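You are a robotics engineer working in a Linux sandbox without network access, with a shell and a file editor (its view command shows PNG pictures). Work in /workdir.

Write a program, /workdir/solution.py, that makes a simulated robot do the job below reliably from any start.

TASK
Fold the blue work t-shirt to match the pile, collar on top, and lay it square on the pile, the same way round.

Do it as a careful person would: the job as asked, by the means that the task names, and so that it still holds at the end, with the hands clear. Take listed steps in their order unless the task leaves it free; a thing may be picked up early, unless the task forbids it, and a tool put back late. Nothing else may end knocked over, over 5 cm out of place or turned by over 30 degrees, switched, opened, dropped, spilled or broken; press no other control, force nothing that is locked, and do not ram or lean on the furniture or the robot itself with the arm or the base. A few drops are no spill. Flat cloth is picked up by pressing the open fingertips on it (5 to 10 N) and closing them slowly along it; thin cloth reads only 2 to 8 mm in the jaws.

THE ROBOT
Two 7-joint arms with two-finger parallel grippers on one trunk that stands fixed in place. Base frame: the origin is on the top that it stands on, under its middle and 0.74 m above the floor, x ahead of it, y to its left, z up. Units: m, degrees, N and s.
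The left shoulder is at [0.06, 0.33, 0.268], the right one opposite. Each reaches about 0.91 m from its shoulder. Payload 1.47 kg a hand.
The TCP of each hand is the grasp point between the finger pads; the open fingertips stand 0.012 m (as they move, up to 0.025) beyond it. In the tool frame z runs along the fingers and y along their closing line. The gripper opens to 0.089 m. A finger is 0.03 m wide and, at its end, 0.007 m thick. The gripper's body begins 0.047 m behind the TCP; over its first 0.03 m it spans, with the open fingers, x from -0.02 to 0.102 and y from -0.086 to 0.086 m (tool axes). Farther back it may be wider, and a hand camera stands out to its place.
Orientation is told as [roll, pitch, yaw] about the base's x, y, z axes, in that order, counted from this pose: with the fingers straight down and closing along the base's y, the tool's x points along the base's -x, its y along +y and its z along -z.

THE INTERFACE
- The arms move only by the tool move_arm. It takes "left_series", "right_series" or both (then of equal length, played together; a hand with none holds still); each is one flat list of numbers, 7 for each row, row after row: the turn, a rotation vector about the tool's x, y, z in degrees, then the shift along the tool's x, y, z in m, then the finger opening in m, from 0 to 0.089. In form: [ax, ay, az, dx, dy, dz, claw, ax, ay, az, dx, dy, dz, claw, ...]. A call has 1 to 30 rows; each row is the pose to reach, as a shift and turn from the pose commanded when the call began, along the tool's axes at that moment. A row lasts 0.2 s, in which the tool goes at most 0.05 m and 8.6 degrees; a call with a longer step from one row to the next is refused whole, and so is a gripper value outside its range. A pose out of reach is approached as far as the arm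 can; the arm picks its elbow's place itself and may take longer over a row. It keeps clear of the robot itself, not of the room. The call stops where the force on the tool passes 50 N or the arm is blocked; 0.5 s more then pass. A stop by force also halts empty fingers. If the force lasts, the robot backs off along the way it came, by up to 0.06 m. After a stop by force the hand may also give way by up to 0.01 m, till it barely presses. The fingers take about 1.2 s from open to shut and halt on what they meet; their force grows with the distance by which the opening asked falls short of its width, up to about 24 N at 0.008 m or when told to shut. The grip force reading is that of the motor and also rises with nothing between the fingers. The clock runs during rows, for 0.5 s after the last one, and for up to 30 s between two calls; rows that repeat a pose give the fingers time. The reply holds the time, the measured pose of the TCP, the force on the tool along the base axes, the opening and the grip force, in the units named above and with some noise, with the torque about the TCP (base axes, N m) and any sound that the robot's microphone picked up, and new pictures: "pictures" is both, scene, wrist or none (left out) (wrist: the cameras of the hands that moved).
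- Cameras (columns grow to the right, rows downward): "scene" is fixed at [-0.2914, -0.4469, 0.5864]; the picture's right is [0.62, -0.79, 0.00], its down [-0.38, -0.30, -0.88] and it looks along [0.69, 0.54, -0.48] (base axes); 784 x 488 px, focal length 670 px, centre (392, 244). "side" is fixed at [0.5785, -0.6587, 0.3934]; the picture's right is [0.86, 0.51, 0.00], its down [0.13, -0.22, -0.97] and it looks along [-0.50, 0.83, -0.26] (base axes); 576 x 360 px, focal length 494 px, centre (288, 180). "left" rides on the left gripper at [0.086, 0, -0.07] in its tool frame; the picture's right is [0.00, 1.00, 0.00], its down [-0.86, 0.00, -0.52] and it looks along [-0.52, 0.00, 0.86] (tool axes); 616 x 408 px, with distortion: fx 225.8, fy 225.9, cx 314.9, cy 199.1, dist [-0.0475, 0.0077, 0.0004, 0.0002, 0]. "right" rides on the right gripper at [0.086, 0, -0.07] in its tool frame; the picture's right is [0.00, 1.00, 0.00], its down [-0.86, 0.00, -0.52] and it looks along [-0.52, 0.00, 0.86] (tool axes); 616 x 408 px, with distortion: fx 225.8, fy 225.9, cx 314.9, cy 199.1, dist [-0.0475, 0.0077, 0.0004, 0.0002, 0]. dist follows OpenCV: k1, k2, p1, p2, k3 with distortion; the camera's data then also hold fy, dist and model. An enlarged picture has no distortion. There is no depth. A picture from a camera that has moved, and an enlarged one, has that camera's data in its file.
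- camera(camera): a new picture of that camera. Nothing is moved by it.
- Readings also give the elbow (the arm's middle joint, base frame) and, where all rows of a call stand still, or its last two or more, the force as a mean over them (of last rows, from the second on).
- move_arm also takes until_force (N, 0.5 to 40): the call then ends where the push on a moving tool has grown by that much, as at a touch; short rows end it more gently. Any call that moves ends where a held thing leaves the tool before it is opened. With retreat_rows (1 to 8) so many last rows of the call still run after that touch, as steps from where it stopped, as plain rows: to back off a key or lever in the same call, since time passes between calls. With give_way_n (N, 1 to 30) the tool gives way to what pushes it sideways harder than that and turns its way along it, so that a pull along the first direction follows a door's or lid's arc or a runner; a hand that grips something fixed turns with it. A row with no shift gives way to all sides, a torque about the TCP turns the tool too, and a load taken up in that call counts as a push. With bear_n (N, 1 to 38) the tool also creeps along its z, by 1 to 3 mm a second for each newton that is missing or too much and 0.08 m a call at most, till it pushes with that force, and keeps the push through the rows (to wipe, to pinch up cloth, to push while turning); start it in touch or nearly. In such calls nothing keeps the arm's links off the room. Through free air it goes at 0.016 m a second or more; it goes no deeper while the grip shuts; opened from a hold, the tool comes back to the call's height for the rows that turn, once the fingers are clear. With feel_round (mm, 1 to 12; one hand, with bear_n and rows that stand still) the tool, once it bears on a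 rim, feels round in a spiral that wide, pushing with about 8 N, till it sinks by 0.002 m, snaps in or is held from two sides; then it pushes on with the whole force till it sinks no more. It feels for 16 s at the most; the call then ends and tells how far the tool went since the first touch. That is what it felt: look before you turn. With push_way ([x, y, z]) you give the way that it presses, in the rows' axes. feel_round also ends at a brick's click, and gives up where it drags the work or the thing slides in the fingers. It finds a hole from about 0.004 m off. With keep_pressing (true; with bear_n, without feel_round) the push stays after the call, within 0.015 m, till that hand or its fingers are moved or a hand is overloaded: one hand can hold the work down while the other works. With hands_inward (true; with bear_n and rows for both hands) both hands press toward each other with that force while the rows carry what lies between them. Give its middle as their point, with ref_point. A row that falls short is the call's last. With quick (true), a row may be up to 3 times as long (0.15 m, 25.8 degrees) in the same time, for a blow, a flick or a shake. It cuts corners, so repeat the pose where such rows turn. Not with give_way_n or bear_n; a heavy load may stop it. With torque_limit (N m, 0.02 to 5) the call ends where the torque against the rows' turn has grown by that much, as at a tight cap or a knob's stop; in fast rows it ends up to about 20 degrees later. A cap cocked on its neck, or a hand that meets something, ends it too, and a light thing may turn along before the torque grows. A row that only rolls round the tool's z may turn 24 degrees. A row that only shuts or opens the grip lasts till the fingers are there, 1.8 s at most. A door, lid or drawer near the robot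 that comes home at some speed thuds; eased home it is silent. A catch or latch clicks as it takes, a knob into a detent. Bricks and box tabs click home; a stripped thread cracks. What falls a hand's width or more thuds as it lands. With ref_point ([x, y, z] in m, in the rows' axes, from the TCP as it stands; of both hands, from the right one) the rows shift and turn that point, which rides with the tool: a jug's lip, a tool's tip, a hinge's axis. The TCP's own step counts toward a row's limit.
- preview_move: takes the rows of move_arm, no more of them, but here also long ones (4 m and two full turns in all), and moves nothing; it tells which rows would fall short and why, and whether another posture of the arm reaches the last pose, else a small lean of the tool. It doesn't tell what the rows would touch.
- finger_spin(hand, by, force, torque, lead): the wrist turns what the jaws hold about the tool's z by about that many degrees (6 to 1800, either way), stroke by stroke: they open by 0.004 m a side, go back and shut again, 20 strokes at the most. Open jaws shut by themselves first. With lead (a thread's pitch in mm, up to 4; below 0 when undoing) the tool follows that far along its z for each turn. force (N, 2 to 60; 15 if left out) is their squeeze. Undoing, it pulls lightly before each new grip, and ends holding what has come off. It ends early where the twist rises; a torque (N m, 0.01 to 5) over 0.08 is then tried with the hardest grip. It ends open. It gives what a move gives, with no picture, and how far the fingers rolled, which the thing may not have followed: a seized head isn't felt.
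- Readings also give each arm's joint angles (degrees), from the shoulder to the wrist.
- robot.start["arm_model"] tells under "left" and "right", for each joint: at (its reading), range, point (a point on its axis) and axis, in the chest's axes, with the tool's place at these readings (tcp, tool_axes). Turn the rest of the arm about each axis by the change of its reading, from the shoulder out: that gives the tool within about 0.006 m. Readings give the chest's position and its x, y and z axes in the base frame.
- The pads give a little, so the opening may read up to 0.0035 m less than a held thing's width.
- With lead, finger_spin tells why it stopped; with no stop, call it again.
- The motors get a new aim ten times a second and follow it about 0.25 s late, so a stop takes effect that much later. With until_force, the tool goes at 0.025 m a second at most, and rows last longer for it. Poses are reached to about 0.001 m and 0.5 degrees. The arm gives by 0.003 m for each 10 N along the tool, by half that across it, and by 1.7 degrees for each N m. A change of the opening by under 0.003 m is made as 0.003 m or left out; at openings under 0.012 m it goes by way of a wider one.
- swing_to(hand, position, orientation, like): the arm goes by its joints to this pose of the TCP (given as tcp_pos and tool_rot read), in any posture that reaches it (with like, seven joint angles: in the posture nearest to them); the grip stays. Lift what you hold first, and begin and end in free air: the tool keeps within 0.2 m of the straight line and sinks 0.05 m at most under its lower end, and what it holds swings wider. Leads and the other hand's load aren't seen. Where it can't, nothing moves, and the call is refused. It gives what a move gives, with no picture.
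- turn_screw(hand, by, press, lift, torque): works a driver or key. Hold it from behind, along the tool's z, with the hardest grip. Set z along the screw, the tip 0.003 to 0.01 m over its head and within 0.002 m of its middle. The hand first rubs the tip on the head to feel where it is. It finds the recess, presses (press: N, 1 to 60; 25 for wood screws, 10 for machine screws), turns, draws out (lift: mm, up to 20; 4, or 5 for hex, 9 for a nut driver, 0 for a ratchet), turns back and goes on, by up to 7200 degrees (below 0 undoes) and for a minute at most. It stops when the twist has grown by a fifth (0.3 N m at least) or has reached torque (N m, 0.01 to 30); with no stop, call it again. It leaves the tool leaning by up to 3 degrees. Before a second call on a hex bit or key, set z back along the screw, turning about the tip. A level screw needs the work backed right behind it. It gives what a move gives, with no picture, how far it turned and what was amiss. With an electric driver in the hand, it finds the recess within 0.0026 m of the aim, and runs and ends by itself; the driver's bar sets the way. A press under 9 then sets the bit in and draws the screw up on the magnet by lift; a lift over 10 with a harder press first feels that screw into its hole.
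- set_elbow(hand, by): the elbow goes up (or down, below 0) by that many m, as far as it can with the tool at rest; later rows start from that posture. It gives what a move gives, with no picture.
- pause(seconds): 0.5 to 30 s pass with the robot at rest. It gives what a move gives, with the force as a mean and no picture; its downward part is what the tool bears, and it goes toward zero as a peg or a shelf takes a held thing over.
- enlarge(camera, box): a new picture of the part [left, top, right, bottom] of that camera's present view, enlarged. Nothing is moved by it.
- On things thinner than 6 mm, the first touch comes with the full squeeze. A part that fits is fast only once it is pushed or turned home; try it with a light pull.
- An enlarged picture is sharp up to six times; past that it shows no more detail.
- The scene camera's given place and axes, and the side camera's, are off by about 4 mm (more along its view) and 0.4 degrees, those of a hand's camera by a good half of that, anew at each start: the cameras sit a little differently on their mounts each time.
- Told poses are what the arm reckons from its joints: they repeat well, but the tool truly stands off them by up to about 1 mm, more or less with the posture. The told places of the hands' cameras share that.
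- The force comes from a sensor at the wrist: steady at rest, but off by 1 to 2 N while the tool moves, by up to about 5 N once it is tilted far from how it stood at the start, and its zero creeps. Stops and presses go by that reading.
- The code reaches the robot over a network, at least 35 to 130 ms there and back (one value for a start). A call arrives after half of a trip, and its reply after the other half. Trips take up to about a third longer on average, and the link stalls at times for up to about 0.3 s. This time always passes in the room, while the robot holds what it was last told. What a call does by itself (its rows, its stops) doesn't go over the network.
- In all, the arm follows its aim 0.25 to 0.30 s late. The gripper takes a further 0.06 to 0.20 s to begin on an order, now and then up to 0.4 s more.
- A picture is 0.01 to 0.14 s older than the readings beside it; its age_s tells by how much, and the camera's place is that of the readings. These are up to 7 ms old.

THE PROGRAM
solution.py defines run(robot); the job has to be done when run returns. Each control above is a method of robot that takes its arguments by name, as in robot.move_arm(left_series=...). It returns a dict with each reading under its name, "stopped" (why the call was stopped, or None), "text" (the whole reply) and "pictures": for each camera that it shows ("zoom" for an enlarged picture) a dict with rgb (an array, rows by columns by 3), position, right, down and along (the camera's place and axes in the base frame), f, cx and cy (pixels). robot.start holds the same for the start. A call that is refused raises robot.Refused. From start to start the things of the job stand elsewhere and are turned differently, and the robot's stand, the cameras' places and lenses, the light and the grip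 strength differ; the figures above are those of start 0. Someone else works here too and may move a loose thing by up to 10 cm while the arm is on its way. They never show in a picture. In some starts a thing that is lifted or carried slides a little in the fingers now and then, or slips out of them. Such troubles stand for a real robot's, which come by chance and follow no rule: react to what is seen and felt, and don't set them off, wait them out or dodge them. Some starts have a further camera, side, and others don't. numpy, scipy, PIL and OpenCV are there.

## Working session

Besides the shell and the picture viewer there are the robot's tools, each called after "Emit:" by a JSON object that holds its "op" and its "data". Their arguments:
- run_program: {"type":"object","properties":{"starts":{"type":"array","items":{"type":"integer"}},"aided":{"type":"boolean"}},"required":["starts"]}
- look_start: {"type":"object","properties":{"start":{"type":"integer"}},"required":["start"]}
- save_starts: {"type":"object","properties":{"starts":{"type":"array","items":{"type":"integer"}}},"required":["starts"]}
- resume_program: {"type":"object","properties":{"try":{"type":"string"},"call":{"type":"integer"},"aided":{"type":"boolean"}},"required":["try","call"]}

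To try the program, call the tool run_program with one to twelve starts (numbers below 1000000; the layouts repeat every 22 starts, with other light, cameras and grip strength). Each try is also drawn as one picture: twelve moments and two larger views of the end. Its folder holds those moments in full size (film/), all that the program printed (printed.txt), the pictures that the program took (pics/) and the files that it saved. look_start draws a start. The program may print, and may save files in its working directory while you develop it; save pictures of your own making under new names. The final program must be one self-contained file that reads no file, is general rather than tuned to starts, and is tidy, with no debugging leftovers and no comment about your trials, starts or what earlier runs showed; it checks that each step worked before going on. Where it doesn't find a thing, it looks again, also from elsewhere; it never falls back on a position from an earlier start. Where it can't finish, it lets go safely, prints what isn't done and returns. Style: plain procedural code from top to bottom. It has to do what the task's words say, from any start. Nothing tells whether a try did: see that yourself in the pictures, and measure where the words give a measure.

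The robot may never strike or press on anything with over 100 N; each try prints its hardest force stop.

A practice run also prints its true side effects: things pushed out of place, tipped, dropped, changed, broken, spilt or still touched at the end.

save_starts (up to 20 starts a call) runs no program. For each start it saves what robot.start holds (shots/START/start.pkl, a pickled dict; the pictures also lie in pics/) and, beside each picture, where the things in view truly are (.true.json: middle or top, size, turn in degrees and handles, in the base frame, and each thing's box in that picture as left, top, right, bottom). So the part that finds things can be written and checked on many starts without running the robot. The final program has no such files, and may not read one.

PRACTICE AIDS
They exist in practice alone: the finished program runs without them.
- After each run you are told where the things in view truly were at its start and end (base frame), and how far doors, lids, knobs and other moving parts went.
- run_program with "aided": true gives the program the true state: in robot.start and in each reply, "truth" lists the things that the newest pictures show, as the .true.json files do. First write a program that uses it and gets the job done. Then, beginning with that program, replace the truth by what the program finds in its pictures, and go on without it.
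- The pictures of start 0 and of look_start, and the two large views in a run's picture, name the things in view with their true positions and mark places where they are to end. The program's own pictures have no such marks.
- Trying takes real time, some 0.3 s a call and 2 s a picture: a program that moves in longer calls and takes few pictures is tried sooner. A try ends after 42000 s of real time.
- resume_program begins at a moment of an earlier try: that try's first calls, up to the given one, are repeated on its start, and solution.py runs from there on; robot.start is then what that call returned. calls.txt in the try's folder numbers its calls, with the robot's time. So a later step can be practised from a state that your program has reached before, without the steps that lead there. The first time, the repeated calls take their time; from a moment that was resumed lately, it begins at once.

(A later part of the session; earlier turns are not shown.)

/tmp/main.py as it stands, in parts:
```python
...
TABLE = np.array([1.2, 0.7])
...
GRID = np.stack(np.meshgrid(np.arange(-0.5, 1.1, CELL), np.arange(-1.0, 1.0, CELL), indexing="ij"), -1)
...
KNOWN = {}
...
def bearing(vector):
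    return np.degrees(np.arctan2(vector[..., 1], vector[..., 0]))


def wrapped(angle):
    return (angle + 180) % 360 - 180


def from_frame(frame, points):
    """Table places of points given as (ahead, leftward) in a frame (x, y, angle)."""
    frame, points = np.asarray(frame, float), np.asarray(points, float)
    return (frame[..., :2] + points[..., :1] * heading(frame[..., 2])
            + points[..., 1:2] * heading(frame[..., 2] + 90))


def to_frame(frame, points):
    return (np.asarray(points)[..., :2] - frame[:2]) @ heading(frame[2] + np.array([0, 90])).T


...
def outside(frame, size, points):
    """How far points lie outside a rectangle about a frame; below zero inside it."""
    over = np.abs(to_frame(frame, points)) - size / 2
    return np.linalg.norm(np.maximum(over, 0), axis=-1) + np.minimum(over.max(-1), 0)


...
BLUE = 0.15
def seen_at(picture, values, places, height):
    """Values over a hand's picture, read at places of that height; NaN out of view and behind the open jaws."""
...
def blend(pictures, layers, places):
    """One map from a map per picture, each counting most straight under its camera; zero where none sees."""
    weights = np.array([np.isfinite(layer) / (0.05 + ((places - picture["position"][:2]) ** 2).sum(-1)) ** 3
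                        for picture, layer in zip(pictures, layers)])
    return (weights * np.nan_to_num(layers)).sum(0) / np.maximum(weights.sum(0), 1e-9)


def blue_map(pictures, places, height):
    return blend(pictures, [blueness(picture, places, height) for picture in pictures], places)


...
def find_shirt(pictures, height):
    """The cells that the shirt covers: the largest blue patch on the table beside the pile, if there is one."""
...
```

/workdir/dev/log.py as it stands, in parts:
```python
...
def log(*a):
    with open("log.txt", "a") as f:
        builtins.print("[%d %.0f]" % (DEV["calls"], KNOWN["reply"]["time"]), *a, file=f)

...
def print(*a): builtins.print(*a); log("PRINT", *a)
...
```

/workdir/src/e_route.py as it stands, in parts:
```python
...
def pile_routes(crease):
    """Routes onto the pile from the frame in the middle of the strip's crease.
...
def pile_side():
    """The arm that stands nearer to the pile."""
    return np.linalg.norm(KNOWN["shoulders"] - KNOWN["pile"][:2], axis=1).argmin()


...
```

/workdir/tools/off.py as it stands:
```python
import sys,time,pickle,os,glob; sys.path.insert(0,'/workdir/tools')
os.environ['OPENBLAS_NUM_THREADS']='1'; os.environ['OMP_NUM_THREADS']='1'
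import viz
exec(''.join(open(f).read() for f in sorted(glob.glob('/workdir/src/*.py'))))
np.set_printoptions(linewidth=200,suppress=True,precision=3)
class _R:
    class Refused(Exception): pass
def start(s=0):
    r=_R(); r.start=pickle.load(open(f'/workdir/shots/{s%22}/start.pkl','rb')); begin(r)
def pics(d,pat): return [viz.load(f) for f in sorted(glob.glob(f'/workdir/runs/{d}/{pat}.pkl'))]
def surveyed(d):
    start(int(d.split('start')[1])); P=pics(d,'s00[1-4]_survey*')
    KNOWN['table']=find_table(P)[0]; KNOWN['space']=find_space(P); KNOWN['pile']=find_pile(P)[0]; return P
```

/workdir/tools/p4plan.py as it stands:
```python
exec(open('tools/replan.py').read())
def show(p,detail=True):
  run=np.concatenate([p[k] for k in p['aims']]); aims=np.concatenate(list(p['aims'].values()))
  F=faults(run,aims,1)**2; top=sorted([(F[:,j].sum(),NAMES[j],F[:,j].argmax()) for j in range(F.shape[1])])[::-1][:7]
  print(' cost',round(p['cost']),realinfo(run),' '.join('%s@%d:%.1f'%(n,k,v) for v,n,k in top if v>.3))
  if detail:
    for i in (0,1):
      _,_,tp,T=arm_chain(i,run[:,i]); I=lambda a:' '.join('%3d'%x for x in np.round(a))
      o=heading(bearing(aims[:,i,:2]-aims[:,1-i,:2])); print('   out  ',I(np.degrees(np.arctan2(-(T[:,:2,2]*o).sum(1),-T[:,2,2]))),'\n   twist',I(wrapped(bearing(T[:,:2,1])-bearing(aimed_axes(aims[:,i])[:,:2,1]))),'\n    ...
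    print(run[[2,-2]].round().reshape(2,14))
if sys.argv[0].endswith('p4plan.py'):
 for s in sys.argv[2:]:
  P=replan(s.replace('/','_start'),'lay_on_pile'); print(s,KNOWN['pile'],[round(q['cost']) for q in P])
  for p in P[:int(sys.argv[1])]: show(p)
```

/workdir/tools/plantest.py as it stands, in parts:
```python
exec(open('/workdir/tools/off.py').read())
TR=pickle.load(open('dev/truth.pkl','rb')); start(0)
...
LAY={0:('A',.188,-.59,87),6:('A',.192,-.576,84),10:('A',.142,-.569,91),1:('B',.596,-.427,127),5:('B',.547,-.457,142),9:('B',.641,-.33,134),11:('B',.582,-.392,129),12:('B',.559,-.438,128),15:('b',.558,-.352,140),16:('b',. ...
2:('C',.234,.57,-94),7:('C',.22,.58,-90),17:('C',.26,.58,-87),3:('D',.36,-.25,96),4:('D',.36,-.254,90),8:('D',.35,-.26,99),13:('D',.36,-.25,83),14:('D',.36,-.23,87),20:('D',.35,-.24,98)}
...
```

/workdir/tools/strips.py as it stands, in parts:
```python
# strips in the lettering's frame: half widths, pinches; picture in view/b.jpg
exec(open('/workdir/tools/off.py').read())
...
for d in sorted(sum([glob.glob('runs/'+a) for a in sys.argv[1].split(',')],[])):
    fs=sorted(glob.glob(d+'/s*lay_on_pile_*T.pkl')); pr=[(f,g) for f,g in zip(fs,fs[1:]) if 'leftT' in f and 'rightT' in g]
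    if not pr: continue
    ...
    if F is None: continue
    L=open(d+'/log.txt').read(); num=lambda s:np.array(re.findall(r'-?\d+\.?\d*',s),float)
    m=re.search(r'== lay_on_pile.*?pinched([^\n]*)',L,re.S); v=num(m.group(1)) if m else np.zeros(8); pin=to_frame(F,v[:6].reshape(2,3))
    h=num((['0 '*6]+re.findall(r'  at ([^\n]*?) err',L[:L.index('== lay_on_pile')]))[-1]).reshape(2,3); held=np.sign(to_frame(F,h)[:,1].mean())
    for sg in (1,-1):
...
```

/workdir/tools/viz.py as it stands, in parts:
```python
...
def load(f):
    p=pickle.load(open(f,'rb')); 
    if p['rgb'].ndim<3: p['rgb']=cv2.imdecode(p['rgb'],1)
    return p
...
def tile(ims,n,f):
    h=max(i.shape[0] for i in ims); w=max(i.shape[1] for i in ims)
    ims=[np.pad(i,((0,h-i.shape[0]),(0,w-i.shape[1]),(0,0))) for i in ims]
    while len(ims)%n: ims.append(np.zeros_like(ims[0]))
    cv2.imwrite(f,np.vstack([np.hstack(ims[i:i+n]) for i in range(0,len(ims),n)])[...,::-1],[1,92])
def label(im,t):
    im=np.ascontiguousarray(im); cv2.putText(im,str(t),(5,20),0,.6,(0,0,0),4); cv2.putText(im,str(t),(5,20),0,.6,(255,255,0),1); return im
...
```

View /workdir/view/c.jpg

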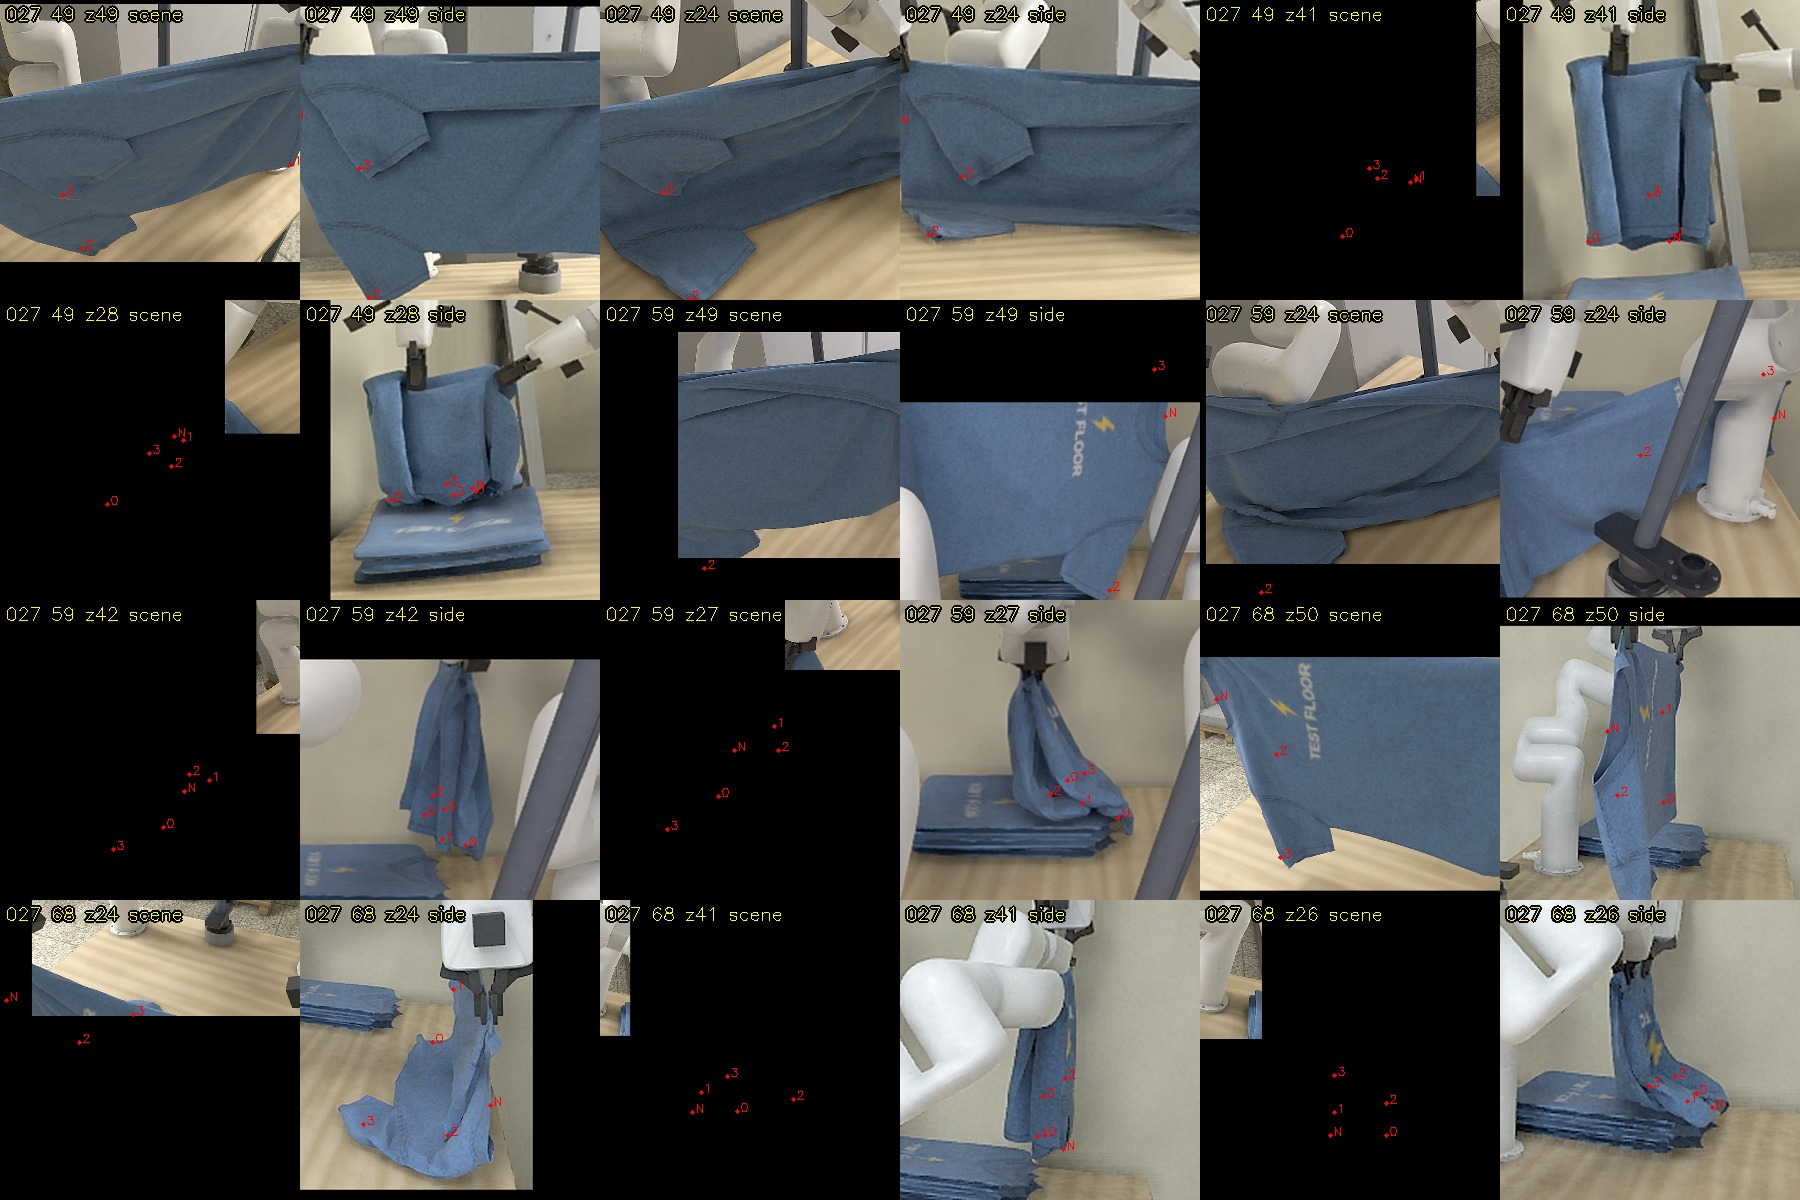

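```bash
cd /workdir && python3 tools/p4.py '027*,026*,025*' | grep -E 'pile|corners'; cat > /tmp/r.py <<'E'
src=open('/workdir/tools/plantest.py').read().split("if __name__")[0]; exec(src)
for s in sorted(LAY,key=lambda s:LAY[s][0]):
    k,x,y,a=LAY[s]; KNOWN['pile']=pile=np.array([x,y,wrapped(a+90)]); far=1-pile_side(); sh=to_frame(pile,KNOWN['shoulders'][far])
    r=pile_routes(np.array([.3,0,90]))[0]; A=r['aims']
    print(s,k,sh,'first',to_frame(pile,A['apart'][0][far]),'reach first %.3f last %.3f'%tuple(np.linalg.norm(A[l][-1][far,:2]-KNOWN['shoulders'][far]) for l in ('apart','lay')),'needed at (.18,.06) %.3f'%np.hypot(.18-sh[0],abs(sh[1])-.06))
for f in sorted(glob.glob('runs/027_start59/s*fold_sides*')):
    p=pickle.load(open(f,'rb'))
    for t in p['truth'] or []:
        if t['name'].startswith('blue'): print(f[-30:],t['own_corners'],t['neck'])
print(t)
E
python3 /tmp/r.py; sed -n '/== fold_sides/,/== lay_on/p' runs/027_start59/log.txt | cut -c1-170
```

```text
runs/025_start33 pile [  0.582  -0.393 219.   ] measured off [ 0.001 -0.001] -0.7
   check_pile_rig N [163 -13  61] C [-15 -12  73] hem [131  74  62] [110 -82  63]
   corners [-181 -134] [ 141 -169] [149 138] [-163  127] top 0.098
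runs/025_start35 pile [  0.366  -0.266 175.   ] measured off [ 0. -0.] -0.7
   check_pile_rig N [165   0  61] C [-16  11  72] hem [126 148  56] [128 -32  65]
   corners [-175 -131] [ 154 -117] [133 169] [-169  133] top 0.103
runs/025_start38 pile [  0.528  -0.394 214.   ] measured off [-0.    -0.002] 0.1
   check_pile_rig N [164  28  67] C [-19  -3  74] hem [122  45  64] [100 -50  65]
   corners [-176 -134] [ 159 -115] [138 107] [-174  123] top 0.106
runs/025_start43 pile [  0.54   -0.445 213.   ] measured off [ 0.002 -0.005] -0.4
   check_pile_rig N [178   6  61] C [-16   8  74] hem [107 103  69] [ 96 -86  60]
   corners [-175 -133] [ 148 -146] [141 141] [-179  125] top 0.108
runs/025_start44 pile [  0.187  -0.591 178.   ] measured off [ 0.002 -0.002] -0.5
   check_pile_rig N [174   0  61] C [-13   4  73] hem [100  29  64] [120 -76  66]
   corners [-173 -118] [ 145 -147] [160 135] [-168  140] top 0.098
runs/025_start61 pile [0.251 0.57  5.   ] measured off [-0.001  0.004] -0.7
   check_pile_lef N [145  -5  61] C [-30   7  76] hem [107 127  68] [104 -66  67]
   corners [-165  133] [-185 -130] [ 125 -141] [121 153] top 0.113
runs/026_start33 pile [  0.582  -0.393 219.   ] measured off [ 0.    -0.002] -0.8
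   check_pile_rig N [172   4  61] C [-15  -6  73] hem [127  61  69] [ 94 -40  75]
   corners [-174 -136] [ 155 -134] [153 138] [-175  116] top 0.098
runs/027_start40 pile [  0.578  -0.443 218.   ] measured off [-0.003  0.   ] -0.1
   check_pile_rig N [163  -6  61] C [-21   0  75] hem [113  68  63] [107 -28  73]
   corners [-171 -134] [ 153 -112] [154 130] [-172  124] top 0.101
runs/027_start47 pile [  0.362  -0.247 185.   ] measured off [ 0.    -0.001] -0.4
   check_pile_rig N [164   4  61] C [-21   6  77] hem [114  79  60] [79  3 67]
   corners [-162  133] [-165 -135] [ 160 -108] [153 135] top 0.107
runs/027_start49 pile [  0.547  -0.457 232.   ] measured off [ 0.003 -0.001] -0.1
   check_pile_rig N [131 -16  61] C [-23   9  80] hem [ 88 125  69] [100 -27  63]
   corners [-170  133] [-169 -115] [ 113 -136] [141 119] top 0.119
runs/027_start54 pile [  0.142  -0.569 181.   ] measured off [-0.004  0.002] -0.7
   check_pile_rig N [164 -12  60] C [-16  -2  75] hem [119  78  74] [114 -40  69]
   corners [-168  125] [-177 -123] [ 156 -130] [154 123] top 0.101
runs/027_start59 pile [  0.558  -0.352 230.   ] measured off [-0.001 -0.001] -0.5
   check_pile_rig N [178   3  61] C [-15  11  75] hem [87 74 60] [ 96 -60  62]
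   corners [-164  121] [-172 -125] [189 -66] [163 115] top 0.109
runs/027_start68 pile [ 0.225  0.575 -5.   ] measured off [-0.003 -0.002] -0.5
   check_pile_lef N [141 -40  60] C [-34  -9  76] hem [114  47  67] [104 -33  67]
   corners [-187 -118] [ 121 -154] [138  86] [-182  113] top 0.104
0 A [ 0.176 -0.912] first [ 0.18  -0.093] reach first 0.819 last 0.882 needed at (.18,.06) 0.852
6 A [ 0.226 -0.887] first [ 0.18 -0.09] reach first 0.798 last 0.882 needed at (.18,.06) 0.829
10 A [ 0.066 -0.9  ] first [ 0.18  -0.065] reach first 0.843 last 0.863 needed at (.18,.06) 0.848
1 B [-0.028 -0.927] first [ 0.18  -0.065] reach first 0.887 last 0.871 needed at (.18,.06) 0.892
5 B [-0.32  -0.868] first [ 0.15  -0.097] reach first 0.903 last 0.789 needed at (.18,.06) 0.951
9 B [-0.041 -0.878] first [ 0.18  -0.065] reach first 0.843 last 0.821 needed at (.18,.06) 0.848
11 B [-0.049 -0.89 ] first [ 0.18  -0.065] reach first 0.856 last 0.831 needed at (.18,.06) 0.861
12 B [-0.08  -0.912] first [ 0.18  -0.065] reach first 0.886 last 0.850 needed at (.18,.06) 0.891
18 B [-0.106 -0.911] first [ 0.176 -0.067] reach first 0.890 last 0.846 needed at (.18,.06) 0.898
19 B [-0.226 -0.863] first [ 0.171 -0.066] reach first 0.891 last 0.800 needed at (.18,.06) 0.900
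21 B [-0.02  -0.911] first [ 0.18  -0.065] reach first 0.870 last 0.857 needed at (.18,.06) 0.874
2 C [-0.111 -0.91 ] first [ 0.176 -0.067] reach first 0.890 last 0.844 needed at (.18,.06) 0.898
7 C [-0.16 -0.91] first [ 0.174 -0.084] reach first 0.890 last 0.826 needed at (.18,.06) 0.915
17 C [-0.247 -0.898] first [ 0.15  -0.097] reach first 0.894 last 0.807 needed at (.18,.06) 0.941
3 D [ 0.238 -0.608] first [ 0.18  -0.065] reach first 0.546 last 0.668 needed at (.18,.06) 0.551
4 D [ 0.3   -0.584] first [ 0.18  -0.065] reach first 0.533 last 0.688 needed at (.18,.06) 0.538
8 D [ 0.194 -0.628] first [ 0.18  -0.065] reach first 0.563 last 0.661 needed at (.18,.06) 0.568
13 D [ 0.368 -0.539] first [ 0.18  -0.065] reach first 0.510 last 0.704 needed at (.18,.06) 0.515
14 D [ 0.329 -0.544] first [ 0.18  -0.065] reach first 0.501 last 0.678 needed at (.18,.06) 0.506
20 D [ 0.208 -0.605] first [ 0.18  -0.065] reach first 0.541 last 0.649 needed at (.18,.06) 0.546
15 b [-0.202 -0.82 ] first [ 0.18  -0.065] reach first 0.846 last 0.756 needed at (.18,.06) 0.851
16 b [-0.017 -0.862] first [ 0.18  -0.065] reach first 0.821 last 0.808 needed at (.18,.06) 0.826
rt59/s020_fold_sides_leftT.pkl [[0.601, -0.034, -0.01], [0.273, 0.289, 0.006], [0.056, 0.032, 0.019], [0.345, -0.236, 0.023]] [0.198, -0.183, 0.002]
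t59/s021_fold_sides_rightT.pkl [[0.601, -0.034, -0.01], [0.273, 0.289, 0.006], [0.056, 0.032, 0.019], [0.345, -0.236, 0.023]] [0.198, -0.183, 0.002]
art59/s022_fold_sides_left.pkl [[0.601, -0.034, -0.01], [0.273, 0.289, 0.006], [0.056, 0.032, 0.019], [0.345, -0.236, 0.023]] [0.198, -0.183, 0.002]
rt59/s023_fold_sides_right.pkl [[0.601, -0.034, -0.01], [0.273, 0.289, 0.006], [0.056, 0.032, 0.019], [0.345, -0.236, 0.023]] [0.198, -0.183, 0.002]
/s024_fold_sides_z49_scene.pkl [[0.401, 0.111, 0.398], [0.368, 0.138, 0.157], [0.313, -0.362, 0.045], [0.327, -0.468, 0.489]] [0.315, -0.504, 0.399]
9/s025_fold_sides_z49_side.pkl [[0.4, 0.112, 0.398], [0.369, 0.137, 0.157], [0.314, -0.363, 0.045], [0.327, -0.468, 0.489]] [0.315, -0.504, 0.399]
/s026_fold_sides_z24_scene.pkl [[0.181, 0.141, 0.162], [0.195, 0.171, 0.002], [0.307, -0.351, 0.001], [0.088, -0.436, 0.233]] [0.063, -0.463, 0.144]
9/s027_fold_sides_z24_side.pkl [[0.178, 0.144, 0.164], [0.195, 0.171, 0.002], [0.307, -0.351, 0.001], [0.088, -0.436, 0.233]] [0.063, -0.463, 0.144]
{'name': 'blue work t-shirt', 'centre': [0.149, -0.186, 0.127], 'corners': [[0.207, 0.169, 0.006], [0.119, 0.177, 0.258], [0.055, -0.489, 0.219], [0.3, -0.361, 0.003]], 'top_z': 0.275, 'own_corners': [[0.178, 0.144, 0.164], [0.195, 0.171, 0.002], [0.307, -0.351, 0.001], [0.088, -0.436, 0.233]], 'lies_open': 0.25, 'neck': [0.063, -0.463, 0.144]}
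[58 152] == fold_sides () wall 1348
[59 157]  at [0.38  0.24  0.526] [ 0.38  -0.24   0.525] err [0.001 0.001] dq [2. 2.] w [88.8 88.8] F [1. 0.]
[63 164]   hem_corners [[ 0.268  0.285] [ 0.595 -0.029]]
[63 164]   find_neck (array([  0.193,  -0.197, 234.238]), np.float64(0.0016023251989898677))
[63 164]  plans 24 25.1s [51, 53, 56, 61] price 38 85.0 [ 0.377  0.107  0.326 -0.481]
[66 203]  at [ 0.484 -0.004  0.13 ] [ 0.316 -0.23   0.127] err [0.002 0.002] dq [2. 4.] w [88.8 88.8] F [0. 1.]
[67 203]   !! preview_move every row is in reach 
[67 203]   shortfall 0.0
[70 206]  at [ 0.485 -0.001  0.009] [ 0.315 -0.229  0.009] err [0.001 0.002] dq [ 2. 29.] w [60. 60.] F [0. 1.]
[71 211]  pinched [ 0.486 -0.003  0.002] [ 0.317 -0.229  0.004] [3.6 4.8]
[72 212]  at [0.479 0.004 0.124] [ 0.308 -0.241  0.127] err [0.007 0.003] dq [ 1. 16.] w [3.6 4.8] F [1. 1.]
[73 215]  at [0.368 0.076 0.499] [ 0.324 -0.453  0.5  ] err [0.001 0.002] dq [ 3. 18.] w [3.6 4.8] F [1. 2.]
[74 219]   stop stopped in row 15 (left hand): the force on the tool changed
[74 219]  taut 0.529 -> 0.574 lean [10. 14.] w [3.6 4.8] dF [2.2 2.8]
[77 222]  at [0.141 0.123 0.244] [ 0.086 -0.447  0.243] err [0.001 0.002] dq [1. 8.] w [3.6 4.8] F [5. 5.]
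[80 225]  at [0.374 0.098 0.016] [ 0.326 -0.468  0.018] err [0.003 0.001] dq [ 3. 15.] w [3.6 4.8] F [2. 3.]
[82 228]  at [0.378 0.095 0.116] [ 0.329 -0.468  0.116] err [0.001 0.001] dq [ 3. 12.] w [34.8 34.8] F [1. 1.]
[82 228]    -> fold_sides None
[82 228] == lay_on_pile () wall 2150
```

```bash
cd /workdir && cat tools/replan.py; (python3 tools/p4plan.py 2 027/68 > /tmp/a.txt & python3 tools/p4plan.py 1 027/49 027/40 027/54 027/59 > /tmp/b.txt; wait); cat /tmp/a.txt /tmp/b.txt; sed -n 100,112p runs/027_start68/calls.txt | cut -c1-300
```

```text
# redo the planning of one step offline from a run's pictures: replan(run, step) -> plans
__name__='x'
exec(open('/workdir/tools/plantest.py').read())
class Got(Exception): pass
def restore(d,step):
    start(int(d.split('start')[1])); n=re.search(r'\[(\d+) \d+\] == '+step,open(f'runs/{d}/log.txt').read()).group(1)
    k,sp,_=pickle.load(open(f'runs/{d}/known_{n}.pk','rb')); KNOWN.update(k,space=np.float64(sp))
def replan(d,step):
    global overview,approach,measure_pile
    restore(d,step); fs=sorted(glob.glob(f'runs/{d}/s*_{step}_*T.pkl')); f,g=[(f,g) for f,g in zip(fs,fs[1:]) if 'leftT' in f and 'rightT' in g][0]
    overview=lambda look:[viz.load(f),viz.load(g)]; measure_pile=lambda:0
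    def approach(plans,cloth): raise Got(plans)
    try: globals()[step]()
    except Got as e: return e.args[0]
def nearest(q):
    for i in (0,1):
        b=balls_of(i,q[None,i])[0]; D=np.linalg.norm(b[4:,None]-STAND_BALLS[:,:3],axis=-1)-RADII[4:,None]-STAND_BALLS[:,3]; a,c=np.unravel_index(D.argmin(),D.shape)
        E=np.linalg.norm(b[11:,None]-b[:5],axis=-1)-RADII[11:,None]-RADII[:5]; e,f=np.unravel_index(E.argmin(),E.shape)
        print('   ',HANDS[i],q[i].round(),'ball',a+4,b[a+4],'stand',STAND_BALLS[c],'%.3f'%D.min(),'self',e+11,f,'%.3f'%E.min())
027/68 [ 0.222  0.573 -5.646] [51, 51, 53, 58]
 cost 51 dq 2 hard 0.0 0.035 0.282 body 0.019 arms 0.018 Rlevel@18:11.6 Rtwist@18:7.3 Rtwist@18:5.7 Llevel@18:3.1 Rlean@18:1.6 Rtip@18:1.5 Rreg@19:1.1
   out     0   2   6   2  -7  -6  -2  -2  -3  -6  -7  -1   7  18  22  20  19  18  18  24 
   twist   0   0   0   0   0   0   0   0   0   0   0   0   0   0   0  -2  -4  -5  -5 -11 
   roll    3   0   0   1   4   4   2   1   1   1   1   0  -1  -5 -10 -13 -15 -17 -18 -24 
   err     1   0   0   0   0   0   0   0   1   1   0   0   0   0   0   1   1   1   3  13
   out    51  45  41  50  56  54  50  51  58  82  74  64  54  44  38  38  42  47  49  49 
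   twist  -1   0   0   0  -1  -2  -1  -1   0  -4  -1   0   0   0   1   4  10  16  22  24 
   roll   -1   0   0   3   3   6   8   6   3  -2   0   0   0  -1  -3 -20 -34 -39 -40 -40 
   err     1   0   0   1   1   1   1   0   1   2   0   0   0   0   0   1   2   3   5  21
[[ 41.  20. -10. 126.  10.  40.  23.  33.  27.  36. 129. -86.  51. 136.]
 [  3. -13. -78. 140. -29.  68.  27.  62.  94.  82.  35. -32.  41. -18.]]
 cost 51 dq 2 hard 0.0 0.036 0.278 body 0.018 arms 0.016 Rlevel@18:11.9 Rtwist@18:7.1 Rtwist@18:5.8 Llevel@18:2.3 Rlean@18:1.8 Rtip@18:1.6 Rreg@2:1.2
   out     5   8  13   7  -2  -2   1   1  -1  -4  -6  -1   7  18  21  21  20  20  20  21 
   twist   0   0   0   0   0   0   0   1   0   0   0   0   0   0   0  -3  -3  -2  -1  -8 
   roll   -3   0   0   0  -4  -3   1   2   1   0  -1   0   1   5   9  11  13  14  15  25 
   err     1   0   0   0   0   0   1   1   1   1   0   0   0   0   0   0   1   1   2   8
   out    60  55  52  57  62  62  59  59  63  82  74  65  56  47  43  42  42  47  49  50 
   twist  -1   0   0  -1  -1  -1  -1  -1   0  -4  -1   0   0   0   1   4   9  16  21  24 
   roll   -2   0   0   2   0   4  10  11   7  -2   0   0   0  -1  -3 -22 -34 -39 -40 -41 
   err     1   0   0   1   1   1   1   1   1   2   0   0   0   0   0   1   2   2   5  21
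[[  39.   24.  -10.  119.   14.   49. -160.   40.   31.   35.  129.  -95.   64.  147.]
 [   3.  -11.  -81.  139.  -24.   68. -155.   62.   94.   83.   35.  -34.   41.  -18.]]
027/49 [   0.545   -0.459 -127.958] [44, 49, 50, 51]
 cost 44 dq 5 hard 0.0 0.074 0.223 body 0.017 arms 0.017 Ltip@9:7.6 Llean@2:4.2 Llean@2:2.9 Ltwist@9:2.8 Ltwist@9:2.2 Rlean@2:1.6 Rtip@9:1.4
   out    18  16  10  15  13  17  25  35  52  89  91  80  71  59  52  49  47  46  45  49 
   twist  -1   0   0  -1  -1  -1  -1  -3  -5 -15 -13  -3  -2   1   1   0   0   0   0   0 
   roll    2   0   0   1  11  17  20  27  32   5   0   2   2   0  -1  -1   0   0  -1   1 
   err     2   0   1   1   1   1   1   2   3  13   6   0   0   0   0   0   0   0   0   1
   out    12  14  19  19  14  15  18  14   3  -7 -10  -8  -6  -4  -4  -4  -4  -5  -5  -7 
   twist   1   0   0   0   1   1   0  -1   0   0   0   0   0   0   0   0   0   0   0   1 
   roll   -4   0   0  -3  -6   1   6   7   7   2   0   0   0   0   0   0   0   0   0  -4 
   err     1   0   0   0   1   0   1   0   1   7   3   0   0   0   0   0   0   0   0   1
[[100.   7. -21. 144. -14.  32. 111.  64.  20. -14. 126.  18.  53.  17.]
 [ 64.  51. -18.  84. -10.   4.  30.  27.  40. -39.  91.  26.  54.  19.]]
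027/40 [   0.581   -0.442 -142.069] [12, 12, 13, 18]
 cost 12 dq 1 hard 0.0 0.050 0.219 body 0.023 arms 0.017 Llean@9:1.0 Rlean@2:0.5 Llean@2:0.4
   out    44  42  33  37  34  34  37  43  56  81  77  68  61  55  53  52  52  52  53  58 
   twist   1   0   0   0  -1   0   0  -1  -2  -5  -3   0   0   0   1   0   0   0   1   1 
   roll    3   0   0  -2   5   8   8  12  17   4   3   1   1   0  -1  -1  -1  -1  -1  -2 
   err     1   0   0   1   1   0   0   0   1   2   0   0   0   0   0   0   0   0   0   2
   out    -1   3  11  12   9  14  18  15   7   0  -3   0   1   1   0   0   0  -1  -2  -5 
   twist   0   0   0   0   0   0   0   0   0   0   0   0   0   0   0   0   0   0   0   0 
   roll   -2   0   0   0  -3   3   6   7   7   3   3   1   1   0   0   0   0   0   0  -3 
   err     1   0   0   0   0   0   0   0   1   1   0   0   0   0   0   0   0   0   0   1
[[ 95.  15. -10. 136. -44.  45. 136.  48.  13.   1. 136.   9.  40.  26.]
 [ 38.  67.  12.  60. -20.   1.   5.  12.  50. -28.  68.  21.  65.  37.]]
027/54 [   0.146   -0.571 -179.827] [38, 45, 57, 66]
 cost 38 dq 3 hard 0.0 0.032 0.159 body 0.042 arms 0.011 Rlevel@12:9.3 Llevel@9:2.5 Rtwist@12:2.3 Rlean@1:2.0 Ltwist@9:1.0 Rreg@18:0.9 Rlean@9:0.9
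   out    49  49  49  50  55  60  64  59  56  57  53  49  46  43  45  47  48  48  48  51 
   twist   0   0   1   5   5   1   6  -2  -4  -7  -5  -3  -1  -1  -1  -1   0   0   0   0 
   roll   -3   0   0  -3 -13 -12 -16  -3   9  19  19  10   2   1   1   1   0   0  -1  -1 
   err     1   0   1   4   1   0   4   1   1   2   2   1   0   0   0   0   0   0   0   1
   out    21  16  -7  12  15  12   9   4  14  23  22  21  19  15  13  12  12  12  11   5 
   twist   0   0   0   6   3   1  -1  -1   2   5   4   1   0   1   0   0   0   0   0   0 
   roll    1   0   0  19  14   0  -1 -14 -28 -22 -21 -30 -31 -22 -13  -6  -1   0   0   4 
   err     4   0   1   5   2   1   0   2   3   1   1   2   1   1   0   0   0   0   0   2
[[  31.   77.   19.   35.   14.  107. -137.  -15.    3.   53.  153.    4.   32.   34.]
 [  69.   70.   10.   48.   21.   17.  -39.   46.  -87.  -78.  129.  -68.   98.  -93.]]
027/59 [   0.558   -0.351 -130.44 ] [7, 11, 12, 12]
 cost 7 dq 1 hard 0.0 0.089 0.225 body 0.037 arms 0.018 Lreg@2:0.4
   out    45  43  39  42  45  47  48  51  56  65  62  55  49  43  40  40  40  40  41  46 
   twist   1   0   0  -1  -1   0   0   0   0  -1  -1   0   0   0   0   0   0   0   0   0 
   roll    3   0   0   7  10   8   5   4   4   1   1   1   1   0  -1   0   0   0   0   0 
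   err     1   0   0   1   1   0   0   0   0   0   0   0   0   0   0   0   0   0   0   1
   out     1   4   8   9   0  -2   0  -2  -5  -8 -10  -7  -3   0   2   2   2   2   1  -3 
   twist   0   0   0   0   0   0   0   0   0   0   0   0   0   0   0   0   0   0   0   0 
   roll    0   0   0   1  -4  -4  -2  -1   0   0   0   0   0   0   0   0   0   0   0  -3 
   err     3   0   0   1   1   0   0   0   0   0   0   0   0   0   0   0   0   0   0   1
[[ 97.  23. -10. 127. -59.  42. 132.  10.  -3.  26. 158.  13.  32.  30.]
 [ 42.  44.   0.  92. -22.   4.  23.   6.  41.  -1.  79.   2.  61.  44.]]
100 302.7 s move_arm
101 304.5 s move_arm
102 310.2 s move_arm
103 313.9 s move_arm
104 314.3 s camera
105 314.5 s camera
106 318.0 s move_arm
107 318.1 s camera
108 318.3 s camera
109 322.1 s move_arm
110 324.4 s move_arm
111 325.6 s move_arm
112 333.3 s move_arm
```

```bash
cd /workdir && cat > tools/flats.py <<'E'
# flat shirts before the side fold, in the neck's frame, with the true cuffs and the pinch
exec(open('/workdir/tools/off.py').read())
ims=[]; num=lambda s:np.array(re.findall(r'-?\d+\.?\d*',s),float)
for d in sorted(sum([glob.glob('runs/'+a) for a in sys.argv[1].split(',')],[])):
    fs=sorted(glob.glob(d+'/s*fold_sides_*T.pkl')); pr=[(f,g) for f,g in zip(fs,fs[1:]) if 'leftT' in f and 'rightT' in g]
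    if not pr: continue
    P=list(map(viz.load,pr[0])); KNOWN.update(P[0]['known']); c=find_shirt(P,.004)
    L=open(d+'/log.txt').read(); L=L[L.index('== fold_sides'):]
    m=re.search(r'find_neck \(array\(([^\)]*)',L); m2=re.search(r'pinched([^\n]*)',L)
    if not m or not m2: continue
    F=num(m.group(1)); v=num(m2.group(1)); pin=to_frame(F,v[:6].reshape(2,3)); held=np.sign(pin[:,1].mean())
    t=[t for p in P for t in p['truth'] or [] if t['name'].startswith('blue')][0]
    pts=to_frame(F,GRID[c]); 
    st=[t for f in sorted(glob.glob(d+'/s*lay_on_pile_*T.pkl'))[:3] for t in pickle.load(open(f,'rb'))['truth'] or [] if t['name'].startswith('blue')]
    out=[]
    for k in (2,3):
        q=to_frame(F,t['own_corners'][k]); sg=np.sign(q[1]); ext=[(sg*pts[:,1])[np.abs(pts[:,0]-a)<.004].max() for a in (-.06,-.1,-.14)]
        s=''
        if st:
            T=st[0]; G=np.array([*T['neck'][:2],bearing(np.array(T['neck'])-T['centre'])]); s=np.int32(1000*to_frame(G,T['own_corners'][k])*[1,sg])
        out.append('%s %5d%4d z%2d ext %s -> %-12s'%('HELD' if sg==held else 'laid',q[0]*1000,abs(q[1])*1000,t['own_corners'][k][2]*1000,np.int32(np.array(ext)*1000),s))
    print(d[5:].replace('start',''),*sorted(out))
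    res=.002; U=from_frame(F,np.stack(np.meshgrid(np.arange(.05,-.3,-res),np.arange(.36,-.36,-res),indexing='ij'),-1))
    im=np.dstack([blend(P,[seen_at(p,p['rgb'][...,k]*1.,U,.008) for p in P],U) for k in range(3)]); im=np.uint8(np.clip(255*(im/255)**.8,0,255)).copy()
    px=lambda q:np.int32((np.array([.05,.36])-q)/res)[::-1]
    for k,Q in enumerate(t['own_corners']+[t['neck']]): q=px(to_frame(F,Q)); cv2.circle(im,q,2,(255,0,0),-1); cv2.putText(im,'0123N'[k],q+[3,0],0,.4,(255,0,0),1)
    for q in pin: cv2.circle(im,px(q),4,(0,255,0),1)
    ims.append(viz.label(im,d[5:].replace('_start',' ')))
viz.tile(ims,5,'view/b.jpg')
E
python3 tools/flats.py '022*,023*,024*,025*,027*'
```

```text
022_22 HELD  -103 252 z 1 ext [246 269 276] -> [-114  -42]  laid  -143 239 z 5 ext [238 265 273] -> [-155  -60] 
022_25 HELD   -81 288 z 1 ext [287 308 280] -> [-117  -51]  laid  -125 221 z 1 ext [234 250 251] -> [-193   21] 
022_27 HELD  -129 236 z 1 ext [212 243 256] -> [-123  -64]  laid   -76 208 z25 ext [207 234 237] -> [-153  -46] 
022_29 HELD  -174 233 z 1 ext [210 249 269] -> [-138  -54]  laid  -166 231 z 1 ext [222 273 273] -> [-169  -54] 
022_50 HELD   -59 167 z29 ext [226 233 226] -> [-138  -41]  laid  -135 251 z 1 ext [225 286 285] -> [-159  -50] 
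022_60 HELD  -160 242 z 6 ext [212 252 256] -> [-126  -65]  laid  -142 231 z 3 ext [188 207 246] -> [-153  -49] 
023_23 HELD  -183 216 z 1 ext [191 242 265] -> [-111  -64]  laid  -139 232 z 1 ext [219 264 263] -> [-143  -38] 
023_24 HELD  -170 258 z 7 ext [217 268 283] -> [-133  -73]  laid  -192 225 z 1 ext [210 249 267] -> [-149  -61] 
023_30 HELD  -156 250 z 5 ext [230 276 278] -> [-143  -64]  laid  -119 240 z 1 ext [231 266 264] -> [-153  -55] 
023_32 HELD   -79 233 z 1 ext [263 271 278] -> [-71  -4]    laid  -118 230 z 1 ext [248 280 285] -> [-145  -66] 
023_37 HELD  -142 224 z 1 ext [202 232 231] -> [-135  -26]  laid  -111 282 z13 ext [213 249 296] -> [-155  -48] 
023_39 HELD  -153 224 z 1 ext [217 256 266] -> [-128  -49]  laid  -140 223 z 1 ext [208 245 270] -> [-160  -48] 
024_23 HELD  -142 220 z 1 ext [230 266 263] ->              laid  -147 222 z 1 ext [209 246 257] ->             
024_24 HELD  -124 229 z10 ext [226 240 233] -> [-120  -33]  laid  -192 291 z14 ext [188 225 249] -> [-155  -73] 
024_25 HELD   -88 206 z17 ext [223 278 268] -> [-128  -57]  laid  -114 251 z 1 ext [227 300 297] -> [-156  -49] 
024_29 HELD  -141 291 z 4 ext [184 210 298] -> [-126  -12]  laid   -60 209 z 4 ext [217 222 216] -> [-134  -59] 
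024_32 HELD   -42 200 z 9 ext [234 249 258] -> [-108  -30]  laid  -117 255 z 1 ext [233 296 293] -> [-151  -65] 
024_37 HELD  -155 231 z 8 ext [212 259 258] -> [-110   19]  laid  -148 202 z 1 ext [196 247 264] -> [-128  -60] 
025_33 HELD  -165 230 z 1 ext [208 253 272] -> [-131  -91]  laid   -86 163 z14 ext [208 251 241] -> [-134  -76] 
025_35 HELD  -128 237 z 1 ext [218 264 276] -> [-135  -95]  laid  -105 267 z 1 ext [230 284 282] -> [-142  -87] 
025_38 HELD  -108 196 z17 ext [169 216 248] -> [-149  -85]  laid  -159 227 z 1 ext [198 237 257] -> [-130  -56] 
025_43 HELD  -151 203 z 1 ext [198 250 254] -> [-118  -70]  laid  -162 232 z 1 ext [211 259 267] -> [-152  -81] 
025_44 HELD  -111 242 z 5 ext [221 278 288] -> [-124  -83]  laid  -127 245 z 1 ext [224 263 264] -> [-154  -78] 
025_61 HELD  -160 233 z 1 ext [205 227 265] -> [-145  -84]  laid  -189 276 z 1 ext [195 231 245] -> [-136  -61] 
027_40 HELD  -122 232 z 1 ext [223 283 281] -> [-132  -79]  laid   -44 223 z14 ext [243 242 231] -> [-146  -79] 
027_47 HELD   -89 275 z 7 ext [194 282 289] -> [-150  -70]  laid   -53 267 z 6 ext [277 277 273] -> [-140  -54] 
027_49 HELD  -159 229 z 1 ext [207 259 264] -> [-142  -80]  laid  -143 236 z 1 ext [232 283 286] -> [-144  -80] 
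027_54 HELD   -80 233 z16 ext [208 264 257] -> [-128  -79]  laid   -62 239 z 4 ext [247 245 222] -> [-135  -69] 
027_59 HELD   -57 146 z23 ext [216 224 217] -> [-48 107]    laid  -105 245 z19 ext [214 255 258] -> [-141  -72] 
027_68 HELD  -171 202 z 1 ext [204 243 260] -> [-130  -96]  laid   -78 222 z23 ext [205 274 263] -> [-173  -31] 
```

View /workdir/view/b.jpg

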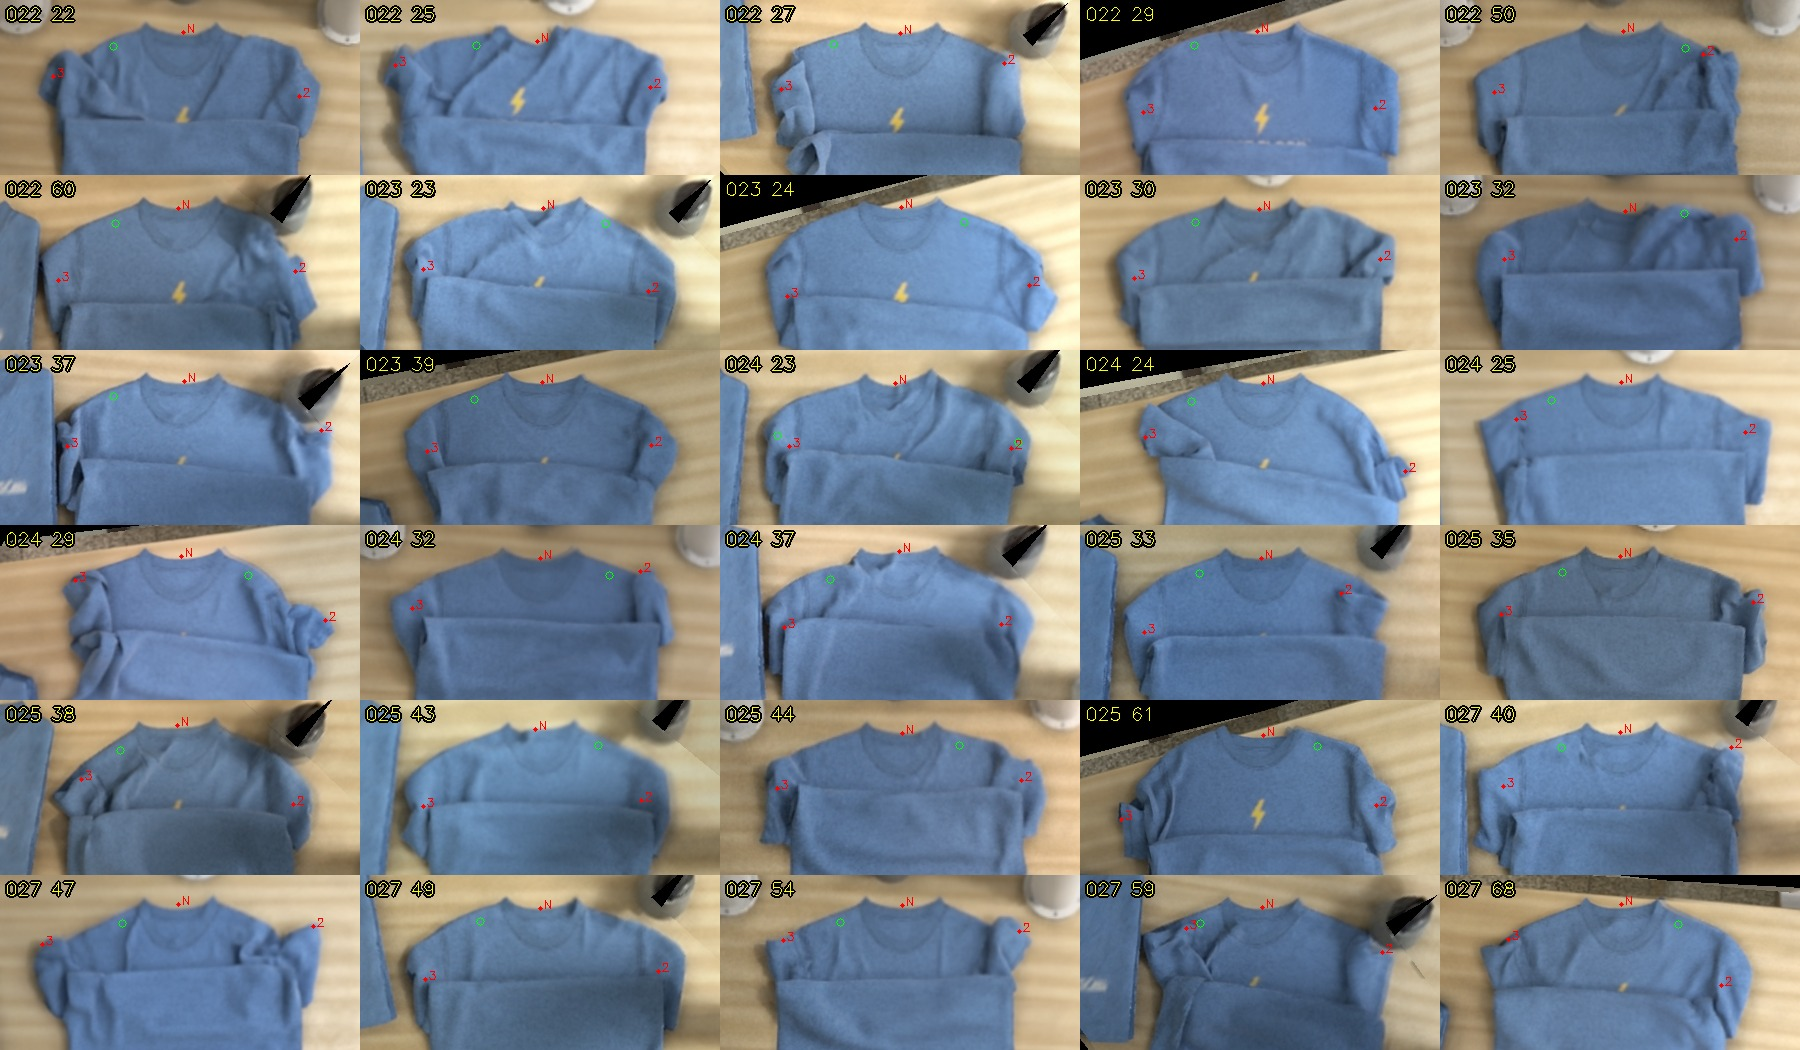

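```bash
cd /workdir && cat > /tmp/rough.py <<'E'
exec(open('/workdir/tools/off.py').read())
num=lambda s:np.array(re.findall(r'-?\d+\.?\d*',s),float)
for d in sorted(sum([glob.glob('runs/'+a) for a in '022*,023*,024*,025*,027*'.split(',')],[])):
    fs=sorted(glob.glob(d+'/s*fold_sides_*T.pkl')); pr=[(f,g) for f,g in zip(fs,fs[1:]) if 'leftT' in f and 'rightT' in g]
    P=list(map(viz.load,pr[0])); KNOWN.update(P[0]['known']); c=find_shirt(P,.004)
    L=open(d+'/log.txt').read(); L=L[L.index('== fold_sides'):]
    F=num(re.search(r'find_neck \(array\(([^\)]*)',L).group(1))
    out=[]
    for sg in (1,-1):
        U=from_frame(F,np.stack(np.meshgrid(np.arange(-.1,-.05,.004),sg*np.arange(.085,.17,.004),indexing='ij'),-1))
        im=blend(P,[seen_at(p,ndimage.gaussian_filter(np.log(p['rgb'].sum(-1)+30.),1),U,.008) for p in P],U)
        pts=to_frame(F,GRID[c])
        out.append((round(100*im.std(),1),round(1000*(sg*pts[:,1])[pts[:,0]>-.14].max())))
    t=blue_map(P,GRID,0); wood=np.median(t[(outside(KNOWN['table'],TABLE,GRID)<0)&(t<BLUE)])
    print(d[5:],'left(3)',out[0],'right(2)',out[1],'wood %.2f'%wood)
ims=[]
for f in sorted(glob.glob('runs/027_start54/s*lay_on_pile_left.pkl')+glob.glob('runs/027_start54/s*lay_on_pile_right.pkl')+glob.glob('runs/027_start68/s*lay_on_pile_left.pkl')+glob.glob('runs/027_start68/s*lay_on_pile_right.pkl')):
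    p=viz.load(f); ims.append(viz.label(p['rgb'].copy(),f[5:]))
viz.tile(ims,3,'view/c.jpg')
E
python3 /tmp/rough.py
```

```text
022_start22 left(3) (np.float64(8.2), 278) right(2) (np.float64(7.3), 277) wood -0.23
022_start25 left(3) (np.float64(11.2), 310) right(2) (np.float64(6.1), 253) wood -0.17
022_start27 left(3) (np.float64(2.1), 257) right(2) (np.float64(15.2), 238) wood -0.16
022_start29 left(3) (np.float64(2.6), 269) right(2) (np.float64(4.8), 274) wood -0.15
022_start50 left(3) (np.float64(1.3), 290) right(2) (np.float64(24.1), 235) wood -0.21
022_start60 left(3) (np.float64(1.7), 256) right(2) (np.float64(19.8), 246) wood -0.19
023_start23 left(3) (np.float64(6.0), 270) right(2) (np.float64(6.0), 265) wood -0.15
023_start24 left(3) (np.float64(2.2), 267) right(2) (np.float64(2.6), 283) wood -0.17
023_start30 left(3) (np.float64(3.0), 284) right(2) (np.float64(10.0), 267) wood -0.23
023_start32 left(3) (np.float64(4.9), 284) right(2) (np.float64(13.1), 276) wood -0.21
023_start37 left(3) (np.float64(5.7), 232) right(2) (np.float64(18.4), 300) wood -0.16
023_start39 left(3) (np.float64(2.5), 270) right(2) (np.float64(5.2), 269) wood -0.21
024_start23 left(3) (np.float64(4.2), 269) right(2) (np.float64(11.4), 258) wood -0.16
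024_start24 left(3) (np.float64(5.6), 241) right(2) (np.float64(7.8), 247) wood -0.17
024_start25 left(3) (np.float64(1.3), 278) right(2) (np.float64(5.6), 301) wood -0.17
024_start29 left(3) (np.float64(13.3), 233) right(2) (np.float64(16.3), 292) wood -0.15
024_start32 left(3) (np.float64(1.7), 297) right(2) (np.float64(6.0), 257) wood -0.21
024_start37 left(3) (np.float64(10.6), 260) right(2) (np.float64(6.4), 264) wood -0.15
025_start33 left(3) (np.float64(2.7), 272) right(2) (np.float64(15.0), 252) wood -0.16
025_start35 left(3) (np.float64(3.5), 279) right(2) (np.float64(3.6), 284) wood -0.26
025_start38 left(3) (np.float64(13.3), 249) right(2) (np.float64(24.7), 258) wood -0.23
025_start43 left(3) (np.float64(9.0), 269) right(2) (np.float64(6.0), 254) wood -0.15
025_start44 left(3) (np.float64(1.8), 266) right(2) (np.float64(4.0), 288) wood -0.22
025_start61 left(3) (np.float64(9.8), 248) right(2) (np.float64(6.9), 264) wood -0.19
027_start40 left(3) (np.float64(3.3), 284) right(2) (np.float64(17.0), 244) wood -0.18
027_start47 left(3) (np.float64(9.6), 290) right(2) (np.float64(16.6), 281) wood -0.17
027_start49 left(3) (np.float64(5.5), 265) right(2) (np.float64(5.5), 288) wood -0.19
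027_start54 left(3) (np.float64(5.8), 265) right(2) (np.float64(15.1), 257) wood -0.21
027_start59 left(3) (np.float64(18.9), 225) right(2) (np.float64(16.8), 265) wood -0.17
027_start68 left(3) (np.float64(7.5), 275) right(2) (np.float64(3.4), 259) wood -0.20
```

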